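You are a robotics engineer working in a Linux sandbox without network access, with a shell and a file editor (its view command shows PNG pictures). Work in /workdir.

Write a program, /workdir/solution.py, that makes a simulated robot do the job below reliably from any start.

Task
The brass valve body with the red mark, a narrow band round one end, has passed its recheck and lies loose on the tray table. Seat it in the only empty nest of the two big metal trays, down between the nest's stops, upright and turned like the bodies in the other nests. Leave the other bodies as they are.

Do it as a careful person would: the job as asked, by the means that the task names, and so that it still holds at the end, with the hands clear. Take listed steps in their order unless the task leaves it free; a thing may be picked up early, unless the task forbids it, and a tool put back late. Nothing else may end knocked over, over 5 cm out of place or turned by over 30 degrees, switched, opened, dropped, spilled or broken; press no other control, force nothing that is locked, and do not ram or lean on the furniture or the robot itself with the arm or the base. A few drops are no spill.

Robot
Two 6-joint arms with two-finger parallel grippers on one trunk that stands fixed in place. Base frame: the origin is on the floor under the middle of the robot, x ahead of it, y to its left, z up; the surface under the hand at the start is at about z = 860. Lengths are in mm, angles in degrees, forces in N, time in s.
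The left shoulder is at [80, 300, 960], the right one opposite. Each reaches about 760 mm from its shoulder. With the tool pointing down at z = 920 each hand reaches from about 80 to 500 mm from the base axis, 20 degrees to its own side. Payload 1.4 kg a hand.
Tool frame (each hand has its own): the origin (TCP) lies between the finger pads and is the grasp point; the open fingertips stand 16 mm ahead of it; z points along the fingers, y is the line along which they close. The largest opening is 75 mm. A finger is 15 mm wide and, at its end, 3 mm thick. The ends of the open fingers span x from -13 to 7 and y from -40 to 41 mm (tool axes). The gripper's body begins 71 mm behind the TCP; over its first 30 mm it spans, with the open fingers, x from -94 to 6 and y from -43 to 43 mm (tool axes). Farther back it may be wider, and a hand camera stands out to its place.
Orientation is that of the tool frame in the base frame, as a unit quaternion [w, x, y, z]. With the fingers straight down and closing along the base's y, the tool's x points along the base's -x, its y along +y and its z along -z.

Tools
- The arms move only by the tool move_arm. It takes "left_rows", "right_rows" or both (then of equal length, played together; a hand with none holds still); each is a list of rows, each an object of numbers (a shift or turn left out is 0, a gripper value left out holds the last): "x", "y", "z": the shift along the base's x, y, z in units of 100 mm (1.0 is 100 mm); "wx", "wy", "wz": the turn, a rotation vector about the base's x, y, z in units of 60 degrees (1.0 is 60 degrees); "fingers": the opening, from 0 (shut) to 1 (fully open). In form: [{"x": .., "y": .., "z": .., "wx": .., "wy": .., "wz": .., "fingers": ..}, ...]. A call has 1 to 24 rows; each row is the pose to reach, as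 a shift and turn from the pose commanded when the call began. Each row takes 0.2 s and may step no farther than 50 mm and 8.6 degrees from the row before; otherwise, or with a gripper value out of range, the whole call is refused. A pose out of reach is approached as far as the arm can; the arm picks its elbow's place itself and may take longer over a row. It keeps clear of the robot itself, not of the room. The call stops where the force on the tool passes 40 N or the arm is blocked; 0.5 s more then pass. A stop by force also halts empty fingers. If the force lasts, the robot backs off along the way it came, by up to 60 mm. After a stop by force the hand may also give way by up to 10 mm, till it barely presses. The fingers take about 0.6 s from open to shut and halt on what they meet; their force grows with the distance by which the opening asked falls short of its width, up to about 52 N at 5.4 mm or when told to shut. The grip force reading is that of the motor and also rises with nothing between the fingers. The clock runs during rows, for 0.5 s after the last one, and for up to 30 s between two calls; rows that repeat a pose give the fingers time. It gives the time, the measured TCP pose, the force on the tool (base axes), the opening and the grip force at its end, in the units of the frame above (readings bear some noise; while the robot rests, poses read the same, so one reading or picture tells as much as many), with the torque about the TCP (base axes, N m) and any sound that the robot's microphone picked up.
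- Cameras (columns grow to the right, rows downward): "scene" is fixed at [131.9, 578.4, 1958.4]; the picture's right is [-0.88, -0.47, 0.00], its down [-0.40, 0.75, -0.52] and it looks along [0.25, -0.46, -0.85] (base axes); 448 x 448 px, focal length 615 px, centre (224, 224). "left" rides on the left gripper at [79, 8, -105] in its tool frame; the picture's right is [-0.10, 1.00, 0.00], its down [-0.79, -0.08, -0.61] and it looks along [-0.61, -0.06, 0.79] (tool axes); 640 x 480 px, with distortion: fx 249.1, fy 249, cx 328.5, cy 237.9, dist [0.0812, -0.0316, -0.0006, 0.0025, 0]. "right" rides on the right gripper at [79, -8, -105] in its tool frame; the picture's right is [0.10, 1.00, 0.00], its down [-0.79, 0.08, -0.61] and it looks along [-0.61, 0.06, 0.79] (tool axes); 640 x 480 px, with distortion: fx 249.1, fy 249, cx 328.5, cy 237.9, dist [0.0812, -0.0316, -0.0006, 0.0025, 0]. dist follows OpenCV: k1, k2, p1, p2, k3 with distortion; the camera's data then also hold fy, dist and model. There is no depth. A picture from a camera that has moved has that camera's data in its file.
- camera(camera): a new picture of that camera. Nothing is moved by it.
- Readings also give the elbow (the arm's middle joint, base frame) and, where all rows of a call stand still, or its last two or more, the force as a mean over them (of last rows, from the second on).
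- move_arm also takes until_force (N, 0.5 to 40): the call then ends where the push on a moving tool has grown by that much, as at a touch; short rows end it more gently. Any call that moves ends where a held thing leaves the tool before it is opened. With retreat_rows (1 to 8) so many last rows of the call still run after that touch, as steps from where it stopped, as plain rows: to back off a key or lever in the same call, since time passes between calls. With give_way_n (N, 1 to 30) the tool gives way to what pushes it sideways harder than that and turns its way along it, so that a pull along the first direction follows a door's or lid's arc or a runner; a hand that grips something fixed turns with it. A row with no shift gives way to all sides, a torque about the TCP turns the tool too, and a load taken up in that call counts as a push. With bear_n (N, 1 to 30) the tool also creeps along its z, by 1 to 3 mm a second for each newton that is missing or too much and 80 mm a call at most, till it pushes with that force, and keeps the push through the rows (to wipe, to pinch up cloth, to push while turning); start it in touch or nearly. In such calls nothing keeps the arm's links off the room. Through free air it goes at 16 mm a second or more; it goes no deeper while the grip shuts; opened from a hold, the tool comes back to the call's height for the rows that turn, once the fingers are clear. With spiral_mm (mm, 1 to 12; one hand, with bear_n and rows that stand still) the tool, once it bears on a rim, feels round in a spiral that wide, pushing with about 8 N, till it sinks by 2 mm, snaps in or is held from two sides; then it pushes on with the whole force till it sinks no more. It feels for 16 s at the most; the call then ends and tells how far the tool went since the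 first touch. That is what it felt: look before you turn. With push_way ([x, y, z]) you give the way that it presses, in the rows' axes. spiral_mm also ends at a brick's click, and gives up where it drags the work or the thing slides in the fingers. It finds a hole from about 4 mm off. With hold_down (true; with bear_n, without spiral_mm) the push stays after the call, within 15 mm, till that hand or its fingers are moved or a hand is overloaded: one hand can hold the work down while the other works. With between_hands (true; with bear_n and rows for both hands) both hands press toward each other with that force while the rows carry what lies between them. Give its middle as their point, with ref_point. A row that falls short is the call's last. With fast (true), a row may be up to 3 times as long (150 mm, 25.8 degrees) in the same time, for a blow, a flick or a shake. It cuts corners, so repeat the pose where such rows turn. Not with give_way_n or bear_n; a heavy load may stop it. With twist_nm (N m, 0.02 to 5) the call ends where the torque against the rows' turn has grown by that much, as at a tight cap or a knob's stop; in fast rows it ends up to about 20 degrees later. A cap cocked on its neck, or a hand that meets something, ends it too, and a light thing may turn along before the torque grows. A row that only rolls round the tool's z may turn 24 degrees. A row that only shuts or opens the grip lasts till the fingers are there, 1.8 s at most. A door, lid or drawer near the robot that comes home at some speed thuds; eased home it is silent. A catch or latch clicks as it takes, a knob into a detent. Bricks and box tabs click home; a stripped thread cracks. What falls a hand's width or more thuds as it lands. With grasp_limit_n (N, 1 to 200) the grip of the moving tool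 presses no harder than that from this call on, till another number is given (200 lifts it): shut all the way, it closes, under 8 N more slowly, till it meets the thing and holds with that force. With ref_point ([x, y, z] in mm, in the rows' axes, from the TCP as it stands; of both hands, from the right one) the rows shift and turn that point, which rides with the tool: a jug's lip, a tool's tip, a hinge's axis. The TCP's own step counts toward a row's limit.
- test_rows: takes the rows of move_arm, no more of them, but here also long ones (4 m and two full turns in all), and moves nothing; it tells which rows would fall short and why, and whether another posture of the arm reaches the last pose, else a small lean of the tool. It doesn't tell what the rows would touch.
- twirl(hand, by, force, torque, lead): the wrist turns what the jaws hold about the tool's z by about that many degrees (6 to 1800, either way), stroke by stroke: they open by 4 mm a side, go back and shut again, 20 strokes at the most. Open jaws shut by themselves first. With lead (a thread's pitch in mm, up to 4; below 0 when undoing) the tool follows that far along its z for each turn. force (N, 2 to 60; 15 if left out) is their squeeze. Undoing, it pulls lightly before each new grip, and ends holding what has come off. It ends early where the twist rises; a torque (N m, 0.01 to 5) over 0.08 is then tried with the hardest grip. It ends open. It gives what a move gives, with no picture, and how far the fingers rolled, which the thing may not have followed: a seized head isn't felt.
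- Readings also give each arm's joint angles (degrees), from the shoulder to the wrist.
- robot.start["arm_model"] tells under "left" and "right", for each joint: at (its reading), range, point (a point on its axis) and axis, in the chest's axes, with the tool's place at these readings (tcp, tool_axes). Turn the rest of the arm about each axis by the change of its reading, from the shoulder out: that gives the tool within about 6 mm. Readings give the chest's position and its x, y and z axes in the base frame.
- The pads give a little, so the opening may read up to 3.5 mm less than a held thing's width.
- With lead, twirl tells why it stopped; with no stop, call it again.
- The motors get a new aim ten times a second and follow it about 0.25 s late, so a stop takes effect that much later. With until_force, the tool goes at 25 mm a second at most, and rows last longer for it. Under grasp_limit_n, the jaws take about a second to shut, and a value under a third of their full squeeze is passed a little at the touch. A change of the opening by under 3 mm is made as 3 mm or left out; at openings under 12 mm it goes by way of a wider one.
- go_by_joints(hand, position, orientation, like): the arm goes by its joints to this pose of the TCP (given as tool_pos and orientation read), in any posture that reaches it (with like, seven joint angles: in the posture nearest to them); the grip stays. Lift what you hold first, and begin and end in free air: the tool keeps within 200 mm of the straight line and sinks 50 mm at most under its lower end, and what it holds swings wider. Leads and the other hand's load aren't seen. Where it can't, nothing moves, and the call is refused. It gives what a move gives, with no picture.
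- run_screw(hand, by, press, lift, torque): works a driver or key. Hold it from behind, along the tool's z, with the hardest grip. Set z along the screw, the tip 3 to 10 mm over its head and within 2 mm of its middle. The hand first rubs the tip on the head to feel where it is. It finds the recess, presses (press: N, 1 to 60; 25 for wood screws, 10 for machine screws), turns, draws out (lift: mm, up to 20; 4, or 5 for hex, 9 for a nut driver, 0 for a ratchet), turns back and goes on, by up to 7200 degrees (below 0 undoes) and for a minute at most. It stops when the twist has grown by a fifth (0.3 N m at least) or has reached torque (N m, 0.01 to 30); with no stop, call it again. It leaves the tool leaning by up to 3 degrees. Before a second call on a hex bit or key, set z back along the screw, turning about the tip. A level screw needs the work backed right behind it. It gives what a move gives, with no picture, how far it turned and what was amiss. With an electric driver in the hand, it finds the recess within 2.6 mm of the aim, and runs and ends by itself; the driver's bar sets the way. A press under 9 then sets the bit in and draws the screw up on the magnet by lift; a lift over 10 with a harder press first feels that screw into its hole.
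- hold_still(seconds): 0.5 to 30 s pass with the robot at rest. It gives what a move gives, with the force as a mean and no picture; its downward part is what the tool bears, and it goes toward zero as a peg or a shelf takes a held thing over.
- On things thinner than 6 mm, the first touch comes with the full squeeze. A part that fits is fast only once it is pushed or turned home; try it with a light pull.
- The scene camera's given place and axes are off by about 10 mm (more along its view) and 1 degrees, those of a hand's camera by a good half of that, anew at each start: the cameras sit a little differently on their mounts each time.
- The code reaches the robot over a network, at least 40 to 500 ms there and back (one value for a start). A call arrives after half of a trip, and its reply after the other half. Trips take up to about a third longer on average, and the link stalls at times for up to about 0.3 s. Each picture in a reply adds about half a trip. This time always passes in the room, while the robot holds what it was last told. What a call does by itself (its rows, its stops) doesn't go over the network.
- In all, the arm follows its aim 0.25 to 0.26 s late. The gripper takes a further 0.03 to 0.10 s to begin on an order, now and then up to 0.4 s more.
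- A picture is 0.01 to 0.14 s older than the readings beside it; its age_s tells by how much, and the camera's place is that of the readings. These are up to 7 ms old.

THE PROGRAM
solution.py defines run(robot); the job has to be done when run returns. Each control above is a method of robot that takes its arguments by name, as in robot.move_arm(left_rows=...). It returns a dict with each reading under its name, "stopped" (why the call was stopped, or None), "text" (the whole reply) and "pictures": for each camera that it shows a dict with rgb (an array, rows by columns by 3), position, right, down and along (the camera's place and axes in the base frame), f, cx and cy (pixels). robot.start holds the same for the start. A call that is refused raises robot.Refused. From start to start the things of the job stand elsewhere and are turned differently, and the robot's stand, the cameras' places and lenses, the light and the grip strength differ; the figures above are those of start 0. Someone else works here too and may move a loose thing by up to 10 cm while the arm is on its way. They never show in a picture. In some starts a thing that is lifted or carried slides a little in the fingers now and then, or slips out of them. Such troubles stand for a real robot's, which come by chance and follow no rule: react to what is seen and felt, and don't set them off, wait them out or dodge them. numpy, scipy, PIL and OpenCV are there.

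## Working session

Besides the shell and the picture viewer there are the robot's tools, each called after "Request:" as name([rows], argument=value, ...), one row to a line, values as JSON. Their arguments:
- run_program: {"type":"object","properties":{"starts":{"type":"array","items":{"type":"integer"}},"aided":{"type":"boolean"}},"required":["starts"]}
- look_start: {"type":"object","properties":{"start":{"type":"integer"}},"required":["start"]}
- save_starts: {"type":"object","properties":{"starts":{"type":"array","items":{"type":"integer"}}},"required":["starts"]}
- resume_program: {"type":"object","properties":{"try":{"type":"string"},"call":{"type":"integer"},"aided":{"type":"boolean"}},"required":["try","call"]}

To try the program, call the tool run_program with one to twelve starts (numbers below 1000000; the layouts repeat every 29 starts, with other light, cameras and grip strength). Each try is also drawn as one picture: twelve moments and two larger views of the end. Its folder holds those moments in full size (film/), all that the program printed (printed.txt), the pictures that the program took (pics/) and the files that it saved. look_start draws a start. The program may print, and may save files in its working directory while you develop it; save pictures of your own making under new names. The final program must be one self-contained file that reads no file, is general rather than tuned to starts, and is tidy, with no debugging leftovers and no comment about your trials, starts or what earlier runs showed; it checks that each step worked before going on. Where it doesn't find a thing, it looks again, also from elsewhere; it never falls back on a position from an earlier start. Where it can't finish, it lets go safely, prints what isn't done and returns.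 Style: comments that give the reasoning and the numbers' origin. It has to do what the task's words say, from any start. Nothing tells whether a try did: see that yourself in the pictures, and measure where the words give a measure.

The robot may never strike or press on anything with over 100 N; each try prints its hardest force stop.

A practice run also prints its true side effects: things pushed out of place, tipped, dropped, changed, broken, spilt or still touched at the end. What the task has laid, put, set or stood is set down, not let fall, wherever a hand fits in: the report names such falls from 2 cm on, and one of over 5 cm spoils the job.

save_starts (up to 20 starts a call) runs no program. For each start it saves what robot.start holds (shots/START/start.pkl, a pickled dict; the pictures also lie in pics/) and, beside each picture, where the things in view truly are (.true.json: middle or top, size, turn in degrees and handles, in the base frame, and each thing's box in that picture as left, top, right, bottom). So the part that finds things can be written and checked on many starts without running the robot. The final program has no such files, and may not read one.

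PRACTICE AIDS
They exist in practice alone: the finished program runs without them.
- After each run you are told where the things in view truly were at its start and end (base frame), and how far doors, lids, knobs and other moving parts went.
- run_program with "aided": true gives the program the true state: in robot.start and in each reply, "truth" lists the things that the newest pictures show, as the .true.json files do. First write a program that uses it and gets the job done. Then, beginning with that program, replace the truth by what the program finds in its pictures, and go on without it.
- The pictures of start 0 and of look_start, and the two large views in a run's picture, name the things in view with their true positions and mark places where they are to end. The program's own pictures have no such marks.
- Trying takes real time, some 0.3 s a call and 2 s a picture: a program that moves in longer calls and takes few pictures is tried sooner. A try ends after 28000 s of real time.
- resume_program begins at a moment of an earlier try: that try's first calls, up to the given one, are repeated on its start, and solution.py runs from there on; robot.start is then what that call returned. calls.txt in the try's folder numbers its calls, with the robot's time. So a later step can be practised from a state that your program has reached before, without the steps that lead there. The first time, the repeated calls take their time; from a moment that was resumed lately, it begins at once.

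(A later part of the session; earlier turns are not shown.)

```bash
cd /workdir; for d in $(ls -d runs/* | tail -2); do echo $d; wc -l $d/trace.txt;  cat $d/trace.txt | cut -c1-150 | grep -v '^  calib' | tail -n +18 | head -62; done
```

```text
runs/010_start18
81 runs/010_start18/trace.txt
  body 16 score 1.65 sup 0.73 band 0.66 moved [ -6.5 -12.2  -1.8   0.6  -0.4  26.9] at [491.4  67.2 858.2] 110.9
  body 17 score 1.65 sup 0.73 band 0.66 moved [ 5.6 -4.8 -1.8  0.4 -0.6 -9. ] at [491.4  67.3 858.2] 111.0
  body 18 score 0.0 sup 0.16 band -1 moved [-0.9 -0.1 -0.5  0.3 -0.3  2. ] at [499.1  90.1 859.5] -10.0
  body 19 score 1.64 sup 0.73 band 0.66 moved [-18.8  -9.4  -1.8   0.6  -0.5  15. ] at [491.3  67.3 858.2] 111.0
PLAN body [490.9  66.  859.5] 110 left turn 240 lean 56 nest
  move l [486.6  66.8 931.2] [-9.6 56. ] err [ 0.8 -0.1  1.8] 0.4 q [-34.  16. 100.  12. -18. -17.] drift [-0.1  0.1  0.  -0.1 -0.2 -0. ] w 74.9 F [0.
#pic 21 call 13 left ([452.0, 60.0, 885.0], 103.0, 0)
  body 22 score 0.0 sup 0.22 band 0.51 moved [ -7.7  14.8 -10.6  -4.6   1.1  -3.3] at [479.8  53.6 848.9] 107.1
PLAN body [490.9  66.  859.5] 110 left turn 240 lean 56 nest
  move l [458.5  71.4 970.6] [-9.6 56. ] err [ 0.1  1.  -1.8] 0.5 q [-36.   8. 101.  20. -20. -18.] drift [-0.2 -0.   0.1 -0.3 -0.3 -0. ] w 74.9 F [2.
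  move l [471.2  69.3 969.5] [-9.6 30. ] err [-1.5 -1.5 -0.3] 0.4 q [-32.  27.  63.  63.  -9. -21.] drift [-0.1  0.2 -0.3  0.  -0.3  0. ] w 74.9 F [-3
#pic 25 call 16 left ([452.0, 60.0, 885.0], 103.0, 0)
  body 26 score 1.52 sup 0.67 band 0.89 moved [12.7 39.9  2.2  0.4 -0.3 -5.7] at [449.1  64.  861.7] 104.8
  body 27 score 1.46 sup 0.62 band 0.95 moved [  5.3   3.6   0.7  -2.1   0.5 -15.3] at [450.1  63.8 860.7] 104.7
  body 28 score 0.0 sup 0.13 band -1 moved [-0.8 -0.3 -0.2 -0.  -0.  -1.2] at [460.1  80.9 859.8] -13.2
  body 29 score 0.0 sup 0.34 band -1 moved [  1.5 -11.   -7.4   0.    0.3 -30.9] at [456.8  62.3 852.6] -162.9
PLAN body [451.2  62.2 860.6] 105 left turn 240 lean 56 nest
  move l [447.   63.3 932.3] [-15.2  56. ] err [1.9 0.6 0.7] 0.2 q [-37.   9. 108.  10. -16. -14.] drift [-0.2  0.1 -0.1 -0.1 -0.3 -0.1] w 74.9 F [3.1
#pic 31 call 18 left ([452.0, 60.0, 885.0], 103.0, 0)
  body 32 score 1.4 sup 0.59 band 0.66 moved [-3.   0.6  1.9  0.2  0.3 -0.5] at [451.4  59.1 862.5] 104.2
  move l [441.4  63.5 902.3] [-16.3  56. ] err [ 0.6 -0.8  0.8] 0.3 q [-37.  13. 112.   2. -16. -14.] drift [-0.1  0.   0.1 -0.3 -0.  -0. ] w 74.9 F [
#pic 34 call 20 left ([452.0, 60.0, 885.0], 103.0, 0)
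  body 35 score 1.38 sup 0.49 band 0.5 moved [-0.4 -0.3 -0.3  0.1  0.2  0.2] at [446.   61.9 860.3] 103.9
  fingers 0 27.8 53.8 [442.2  61.6 902.8]
  bear 2.6 [442.4  61.2 903.8] [-16.2  -0.1  56.3]
  move l [442.4  61.2 925.8] [-16.2  56.3] err [ 0.1 -0.4 -1.6] 0.2 q [-37.  10. 110.   7. -16. -14.] drift [-0.1 -0.1 -0.   0.1 -0.  -0. ] w 27.8 F [
#pic 37 call 24 left ([452.0, 57.0, 906.0], 103.0, 0)
  body 38 score 1.42 sup 0.58 band 0.53 moved [-0.5 -0.6  0.1 -0.4 -0.4  0.4] at [447.5  59.  881.2] 104.1
  HOLD [ 2.6  3.4 42.8] [-120.4   -0.3   55.9] in nest 
  move l [524.2  18.7 940.4] [-29.5  55.7] err [-1.3 -2.1  3.3] 0.5 q [-32.  25.  85.  15.  -0.  -4.] drift [ 0.   0.1 -0.1  0.1 -0.1 -0.1] w 27.8 F [
  move l [524.2  18.7 940.4] [-29.5  55.7] err [-0.6 -0.4  3. ] 0.4 q [-32.  25.  85.  15.  -1.  -4.] drift [ 0.1  0.3 -0.1  0.1  0.  -0.1] w 27.8 F [
  move l [524.2  18.7 940.4] [-29.5  55.7] err [-0.7 -0.8  0.1] 0.2 q [-32.  26.  85.  15.  -0.  -4.] drift [ 0.1  0.3 -0.1  0.1 -0.   0. ] w 27.8 F [
#pic 42 call 28 left ([531.0, 9.0, 921.0], 90.0, 1)
  body 43 score 1.36 sup 0.57 band 0.63 moved [-0.3 -0.3 -0.  -0.1  0.4 -0.3] at [527.8  14.7 897.6] 90.7
  tray 44 sup 0.46 steel 0.7 moved [ 2.2 -4.9  0.3 -0.   0.2 -0.1] sites 14
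  HOLD [ 2.6  3.6 42.9] [-120.1   -0.    55.6] in nest [ -3.9 114.6  17.2  -0.1   0.3  -0.1]
  move l [639.7  22.3 941. ] [-29.6  55.6] err [-0.3 -0.5  0.4] 0.3 q [-25.  49.  46.  30.   5.  -0.] drift [ 0.1  0.5 -0.4  0.4 -0.1  0. ] w 27.8 F [
#pic 46 call 30 left ([646.0, 12.0, 920.0], 90.0, 0)
  body 47 score 1.4 sup 0.54 band 0.47 moved [ 0.3  0.2 -0.1 -0.9  0.1  0.8] at [643.9  19.  898.5] 91.2
  tray 48 sup 0.5 steel 0.72 moved [-1.6  0.5  3.6  0.3 -0.2  0.1] sites 14
  HOLD [ 2.3  2.7 43.1] [-120.8   -0.4   54.8] in nest [ 1.  -1.  14.8 -1.5  0.6  0.5]
  move l [644.8  18.1 921.8] [-30.3  54.6] err [0.3 0.5 3.1] 0.2 q [-25.  51.  45.  31.   6.   0.] drift [ 0.1  0.5 -0.4  0.4 -0.1  0. ] w 27.8 F [-13
  bear -0.5 [644.7  18.2 924.9] [-30.4  -0.2  54.4]
#pic 50 call 33 left ([648.0, 11.0, 906.0], 89.0, 2)
  body 51 score 1.42 sup 0.52 band 0.53 moved [-0.2 -0.4 -0.  -0.5 -0.1 -0.3] at [648.1  15.1 881.7] 90.2
  tray 52 sup 0.55 steel 0.64 moved [-0.5  1.  -0.4  0.1 -0.  -0.1] sites 14
  HOLD [ 2.5  2.7 43.1] [-120.5   -0.7   54.4] in nest [-0.2 -1.7  1.4 -0.6 -0.3 -0.3]
  bear 0.0 [645.3  18.3 925.2] [-30.3  -0.3  54.2]
  fingers 1 74.9 0.1 [645.2  18.2 924.8]
  move l [614.6  36.1 970.6] [-30.3  54.2] err [ 1.6 -0.5 -7.5] 0.9 q [-24.  42.  52.  35.   6.   1.] drift [ 0.2 -0.2  0.1  0.1  0.  -0. ] w 74.9 F [
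  move l [583.8  45.8 990.2] [-25.9  50. ] err [ 1.4  2.4 -2.7] 0.1 q [-26.  35.  55.  41.   1.  -3.] drift [ 0.  -0.2 -0.1  0.3 -0.  -0.1] w 74.9 F [
#pic 55 call 38 left ([647.0, 11.0, 905.0], 89.0, 0)
  tray 56 sup 0.56 steel 0.73 moved [-1.1  0.9 -1.7 -0.4  0.2 -0.2] sites 14
  body 57 score 1.46 sup 0.64 band 0.46 moved [ 0.4 -1.3  0.9  0.7 -0.4 -0.3] at [647.2  14.6 879.4] 90.0
SEATED True [ 0.4 -1.3  0.9  0.7 -0.4 -0.3]
  move l [300. 380. 990.] [18. 15.] err [-2.7 -1.2  1.1] 0.3 q [ 18. -10.  97.  79.   1.  -2.] drift [ 0.  -0.  -0.1 -0.  -0.1 -0.2] w 74.9 F [-0.5, -
runs/010_start5
261 runs/010_start5/trace.txt
  body 16 score 0.0 sup 0.0 band -1 moved [-0. -0. -0. -0. -0. -0.] at [435.  15. 860.] 72.0
  body 17 score 0.0 sup 0.2 band -1 moved [  2.4  -2.  -13.7   2.7   7.7 -11.7] at [467.3 116.5 846.3] -179.8
  body 18 score 0.0 sup 0.17 band -1 moved [-0.2  0.2 -1.8  0.2  0.2 -0.8] at [465.1 120.3 858.2] -60.8
  body 19 score 0.0 sup 0.26 band -1 moved [  2.4 -13.   10.1   3.1   9.6  -4.7] at [439.9 117.2 870.1] -172.7
PLAN body [435.  15. 860.] -12 left turn 270 lean 56 nest
  move l [434.  35. 970.] [-87.  30.] err [-0.3 -0.  -1. ] 0.3 q [-31.  32.  53.  76.  24.  53.] drift [ 0.1  0.  -0.1 -0.   0.2 -0. ] w 74.9 F [-0.3,
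#pic 21 call 13 left ([458.0, 116.0, 885.0], 70.0, 0)
  body 22 score 0.0 sup 0.0 band -1 moved [-0.  0.  0.  0.  0. -0.] at [435.  15. 860.] -12.0
PLAN body [435. -10. 860.] -156 left turn 120 lean 25 (array([440.6, 129.4, 859.8]), 154)
  move l [418.8   1.8 970. ] [-36.  30.] err [-0.3  1.1 -0.6] 0.1 q [-40.  26.  65.  59.  -2.  -3.] drift [ 0.   0.1 -0.3  0.1  0.1 -0.1] w 74.9 F [-2
#pic 24 call 15 left ([458.0, 116.0, 885.0], 70.0, 0)
  body 25 score 0.0 sup 0.0 band -1 moved [ 0. -0.  0. -0.  0.  0.] at [435. -10. 860.] -156.0
  body 26 score 0.0 sup 0.04 band -1 moved [-0.6  0.1 -0.3 -0.  -0.1 -0.8] at [455.5 105.3 859.7] -144.8
  body 27 score 0.0 sup 0.17 band -1 moved [ 13.7   8.5 -12.5  15.2   2.5  -9. ] at [468.9 110.1 847.5] -153.0
  body 28 score 0.0 sup 0.14 band -1 moved [-17.7  -5.3   1.6  10.2   2.5 -42.3] at [434.   97.  861.6] 161.6
  move l [ 480.  150. 1090.] [-0. 30.] err [ 0.4 -0.3 -0.3] 0.6 q [-22.  32.  26.  93. -10. -19.] drift [-0.1 -0.1  0.1 -0.2 -0.2 -0.1] w 74.9 F [-6.7
#pic 30 call 17 left ([458.0, 116.0, 885.0], 70.0, 0)
PLAN body [695.  25. 880.] 120 left turn 230 lean 65 nest
  move l [626.1  37.2 990. ] [-10.  50.] err [0.8 0.8 4.7] 0.7 q [-28.  52.  26.  53. -14. -11.] drift [-0.1  0.2 -0.2  0.2 -0.2 -0.1] w 74.9 F [-3.4,
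#pic 32 call 19 left ([458.0, 116.0, 885.0], 70.0, 0)
  body 33 score 0.0 sup 0.2 band -1 moved [-32.9  -0.7  14.3   8.4  -3.7  10.3] at [712.1  -3.1 894.3] 130.3
  body 34 score 0.0 sup 0.28 band -1 moved [ 0.3 -1.2  2.6  0.3 -0.  -0.8] at [731.2  85.4 882.6] 95.2
  body 35 score 0.0 sup 0.3 band -1 moved [-13.1 -10.7  17.4  -1.3  -1.8 -16.2] at [738.1  95.7 897.4] 163.8
  body 36 score 0.0 sup 0.15 band -1 moved [12.4 -1.8 12.2  4.  -1.1 24.5] at [712.8  99.9 892.2] 84.5
PLAN body [695.  25. 880.] 24 left turn 290 lean 65 nest
  move l [625.5  96.9 990. ] [-46.  50.] err [-0.2 -1.9 -1. ] 0.3 q [-15.  48.  34.  53.  23.  21.] drift [-0.   0.1 -0.1  0.1  0.  -0.1] w 74.9 F [-9
#pic 38 call 21 left ([458.0, 116.0, 885.0], 70.0, 0)
  body 39 score 0.0 sup 0.1 band -1 moved [-0.4 -0.2 -0.1  0.1 -0.  -0.1] at [694.7  24.7 879.9] 23.9
  body 40 score 0.0 sup 0.14 band -1 moved [-1.  -1.2  3.1 -0.2  0.  -0.7] at [699.6  28.5 883.1] 23.3
  body 41 score 0.0 sup 0.34 band -1 moved [-29.3  -3.3   4.9   2.   -1.5  -2.6] at [712.1   3.1 884.9] 105.4
  body 42 score 0.0 sup 0.17 band -1 moved [-0.2 -0.8  0.6  0.2  0.1  0.8] at [720.8  84.9 880.6] 96.8
PLAN body [590. 345. 860.] 180 left turn 240 lean 56 nest
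  move l [567.5 306.  970. ] [60. 40.] err [-0.4 -0.7 -0.4] 0.3 q [ -7.  45.  35.  81. -36. -61.] drift [-0.   0.2 -0.1  0.1 -0.1 -0.1] w 74.9 F [-4.6
#pic 44 call 24 left ([458.0, 116.0, 885.0], 70.0, 0)
  body 45 score 0.0 sup 0.11 band -1 moved [-35.6  22.3  19.9   2.5  -6.2  14.2] at [625.6 322.7 879.9] -165.8
  move l [300. 380. 990.] [18. 15.] err [0.8 0.1 1.6] 0.4 q [18. -8. 95. 77. -0.  0.] drift [ 0.1  0.1  0.1 -0.1  0.   0.2] w 74.9 F [3.0, 0.6, 1.6] 
  move r [ 480. -150. 1090.] [-0. 30.] err [-0.6 -0.2 -1.4] 0.2 q [22. 31. 27. 94. 11. 19.] drift [ 0.   0.1 -0.2  0.1  0.   0.1] w 74.9 F [-7.6, -4.7
#pic 48 call 27 right ([458.0, 116.0, 885.0], 70.0, 0)
PLAN body [670.  90. 880.] 84 left turn 250 lean 60 nest
  move r [ 300. -380.  990.] [-18.  15.] err [1.4 0.3 1.7] 0.6 q [-18.  -9.  95.  78.   0.  -1.] drift [-0.1  0.1 -0.1  0.1 -0.   0.2] w 74.9 F [3.2, 
  move l [607.1 120.7 990. ] [-26.  50.] err [ 0.2  2.6 -2. ] 0.3 q [-16.  35.  56.  39.   7.   7.] drift [-0.   0.   0.  -0.1  0.   0. ] w 74.9 F [-8
#pic 51 call 30 left ([458.0, 116.0, 885.0], 70.0, 0)
  body 52 score 0.0 sup 0.23 band -1 moved [ -1.7 -30.8  33.6   3.6   5.4  22. ] at [700.4  85.1 913.6] 106.0
  body 53 score 0.0 sup 0.4 band -1 moved [ -8.6 -19.8  12.   -1.9  -5.9   3.9] at [748.7  74.4 892. ] 87.9
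  body 54 score 0.0 sup 0.23 band -1 moved [-11.1  -2.5   0.1  -0.1  -1.9  -9.7] at [740.4  80.5 880.1] 134.3
  body 55 score 0.0 sup 0.26 band -1 moved [-19.2   6.2  12.1   5.5  -6.5  -1.8] at [700.1   9.8 892.1] 106.2
PLAN body [680.  95. 880.] 132 left turn 230 lean 60 nest
  move l [610.   92.6 990. ] [ 2. 50.] err [-1.   0.7 -1.3] 0.3 q [-25.  41.  45.  47. -20. -18.] drift [-0.1  0.2 -0.4  0.1 -0.1 -0. ] w 74.9 F [-6.5
#pic 57 call 32 left ([458.0, 116.0, 885.0], 70.0, 0)
  body 58 score 0.0 sup 0.25 band -1 moved [  7.8 -13.7  26.    5.2  -8.5  15.1] at [684.9 109.9 906. ] 147.1
  body 59 score 0.0 sup 0.26 band -1 moved [ 18.2 -18.1  25.8  -0.8   2.1 -14.5] at [737.8  91.7 905.8] 57.5
  body 60 score 0.0 sup 0.27 band -1 moved [-21.   -6.6  12.6   5.3  -7.4   3.4] at [702.8   2.  892.6] 111.4
  body 61 score 0.0 sup 0.14 band -1 moved [-1.8 -0.6  2.9 -0.1 -0.3  0.4] at [715.   81.9 882.9] -107.6
PLAN body [655.  90. 880.] 144 left turn 230 lean 60 nest
  move l [587.1  73.1 990. ] [14. 50.] err [-0.1 -0.4 -0.4] 0.4 q [-30.  43.  40.  55. -32. -32.] drift [-0.1  0.5 -1.   0.7 -0.2 -0.1] w 74.9 F [-2.6
#pic 63 call 34 left ([458.0, 116.0, 885.0], 70.0, 0)
  body 64 score 0.0 sup 0.3 band -1 moved [-18.4 -13.3  32.2  -3.6  -3.4  39.4] at [677.7  89.9 912.2] -176.6
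  body 65 score 0.0 sup 0.43 band -1 moved [  7.8 -22.8  11.6  -3.2   0.2  22.8] at [746.9  95.1 891.6] 118.8
  body 66 score 0.0 sup 0.17 band -1 moved [ 2.2  2.1 -0.3  0.   0.6  0.6] at [700.5  33.  879.7] 36.6
  body 67 score 0.0 sup 0.24 band -1 moved [-4.5 15.6 15.5 -0.8 -4.2 -5.3] at [731.   87.9 895.5] -101.3
  move l [ 480.  350. 1090.] [-0. 30.] err [-1.5  1.  -1.5] 0.5 q [ 8. 22. 42. 86.  3.  7.] drift [-0.1  0.7 -1.3  0.8 -0.  -0.1] w 74.9 F [-3.6, -1.2
#pic 69 call 36 left ([458.0, 116.0, 885.0], 70.0, 0)
```

```bash
cd /workdir; ls; wc -l src/*.py dev/*; cat dev/build.sh; cat dev/wrap.py
```

```text
__pycache__
dev
pics
runs
shots
solution.py
src
start0
      623 src/a_vision.py
      190 src/b_arm.py
      478 src/c_job.py
     7887 dev/a.png
    11547 dev/b.png
        4 dev/build.sh
      100 dev/calbody.py
       31 dev/calfinger.py
       80 dev/caltray.py
       40 dev/exlib.py
       45 dev/explore1.py
       31 dev/explore2.py
       54 dev/kin.py
       18 dev/lib.py
       10 dev/mont.py
       23 dev/ov.py
    12316 dev/sheet0.png
    13131 dev/sheet1.png
     5636 dev/sheet2.png
       14 dev/show_ports.py
       12 dev/t1.py
       23 dev/t10.py
       16 dev/t11.py
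        5 dev/t12.py
       16 dev/t13.py
       21 dev/t2.py
       13 dev/t3.py
       13 dev/t4.py
       26 dev/t5.py
       17 dev/t6.py
       10 dev/t7.py
        9 dev/t8.py
       13 dev/t9.py
       15 dev/test_nest.py
       17 dev/test_scene.py
  1518277 dev/trayviews.pkl
      179 dev/vis.py
       61 dev/wrap.py
  1571001 total
#!/bin/sh
cd /workdir; cat src/a_vision.py src/b_arm.py src/c_job.py > solution.py
[ "$1" = final ] || cat dev/wrap.py >> solution.py
python3 -m py_compile solution.py


# ======== development wrapper (not part of the final program)
import pickle as _pk, time as _tm, traceback as _tb
np.set_printoptions(precision=1, suppress=True, linewidth=200)
_LOG, _OUT = [], []
def _p(*a):
    _OUT.append(' '.join(str(x) for x in a))
def _tb_(t):
    b = [a for a in t or [] if a['name'].startswith('red')]
    return (b[0]['centre'], b[0]['yaw'], b[0]['tilt']) if b else None
class _Rob:
    def __init__(s, r):
        s.r, s.start, s.Refused, s.n = r, r.start, r.Refused, 0
    def camera(s, camera):
        x = s.r.camera(camera=camera); s.n += 1
        _LOG.append(('pic', camera, x['pictures'][camera], x.get('truth')))
        _p('#pic', len(_LOG) - 1, 'call', s.n, camera, _tb_(x.get('truth')))
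        return x
    def move_arm(s, **k):
        x = s.r.move_arm(**k); s.n += 1
        if x['stopped']: _p('STOPPED', x['stopped'], x['text'][:300])
        elif 'short' in x['text'] or 'sound' in x['text'] or 'thud' in x['text']: _p('TEXT', x['text'][:600])
        s.last = {k: v for k, v in x.items() if k not in ('truth', 'pictures')}
        return x
def _wrap(obj, name, after):
    f = getattr(obj, name) if obj else globals()[name]
    def g(*a, **k):
        r = f(*a, **k); after(r, *a, **k); return r
    setattr(obj, name, g) if obj else globals().__setitem__(name, g)
def _mv(r, arm, target, step=25, free=True):
    e = arm.tool()[:3, 3] - target[:3, 3]
    _LOG.append(('move', arm.side, target, arm.q, arm.command, arm.drift, arm.bias, free, arm.opening, arm.robot.last))
    _p('  move', arm.side[0], target[:3, 3], attitude(target)[[0, 2]], 'err', e, round(norm(offset(target, arm.tool())[3:]), 1), 'q', arm.q.round(0), 'drift', arm.drift, 'w', arm.opening, 'F', arm.robot.last[arm.side + '_ft_force'], '' if free else 'press')
_wrap(Arm, 'move', _mv)
_wrap(Arm, 'set_fingers', lambda r, arm, s: _p('  fingers', s, arm.opening, arm.robot.last[arm.side + '_grasp_force'], arm.tool()[:3, 3]))
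_wrap(Arm, 'calibrate', lambda r, arm, T, level, doubt: _p('  calib', arm.bias, 'mount', offset(arm.given_mount, arm.mount), 'seen', arm.seen(r)[:3, 3], round(yaw_of(arm.seen(r)), 1), 'tilt', round(tilt_of(arm.seen(r)), 1)))
def _npic(): return max(i for i, e in enumerate(_LOG) if e[0] == 'pic')
def _tbody(r, view, T, others, spread):
    _LOG.append(('body', _npic(), view.pose, T, r[0], [(('hand', o.parts[0].planes) if np.isinf(o.radius) else len(o.parts), o.pose) for o in others], spread))
    f = fit_edges(view, r[0], [BODY], others, (2,))
    _p('  body', len(_LOG) - 1, 'score', round(r[1], 2), 'sup', round(f.support, 2), 'band', np.round(band_share(view, r[0], others) or -1, 2), 'moved', offset(T, r[0]), 'at', (view.pose @ r[0])[:3, 3], round(yaw_of(view.pose @ r[0]), 1))
_wrap(None, 'trace_body', _tbody)
def _ttray(r, view, T, sites, others, spread):
    _LOG.append(('tray', _npic(), view.pose, T, r.pose, [(('hand', o.parts[0].planes) if np.isinf(o.radius) else len(o.parts), o.pose) for o in others], spread, sites))
    _p('  tray', len(_LOG) - 1, 'sup', round(r.support, 2), 'steel', round(r.steel, 2), 'moved', offset(T, r.pose), 'sites', len(sites))
_wrap(None, 'trace_tray', _ttray)
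_wrap(None, 'plan', lambda r, arms, body, *a: _p('PLAN body', body[:3, 3], round(yaw_of(body)), r.arm.side, 'turn', r.turn, 'lean', r.lean, 'nest' if r.spot is None else (r.spot[:3, 3], round(yaw_of(r.spot)))))
_wrap(Job, 'check_hold', lambda r, job, with_nest=False: _p('  HOLD', inv(job.held)[:3, 3], attitude(inv(job.held)), 'in nest', offset(job.nest(), job.arm.tool() @ job.held) if with_nest else ''))
_wrap(None, 'is_seated', lambda r, b, n: _p('SEATED', r, offset(n, b)))
_run = run
def run(robot):
    t = _tm.time()
    try:
        _run(_Rob(robot))
    except Exception:
        _p(_tb.format_exc()); print(_tb.format_exc()[-600:])
    open('trace.txt', 'w').write('\n'.join(_OUT) + '\n')
    _pk.dump(_LOG, open('log.pkl', 'wb'))
    print('picks', sum(l.startswith('  fingers 0') for l in _OUT), 'pics', sum(l.startswith('#pic') for l in _OUT), [l for l in _OUT if l.startswith('SEATED')])
_wrap(Arm, 'bear', lambda r, arm, load: _p('  bear', load, arm.tool()[:3, 3], attitude(arm.tool())))
```

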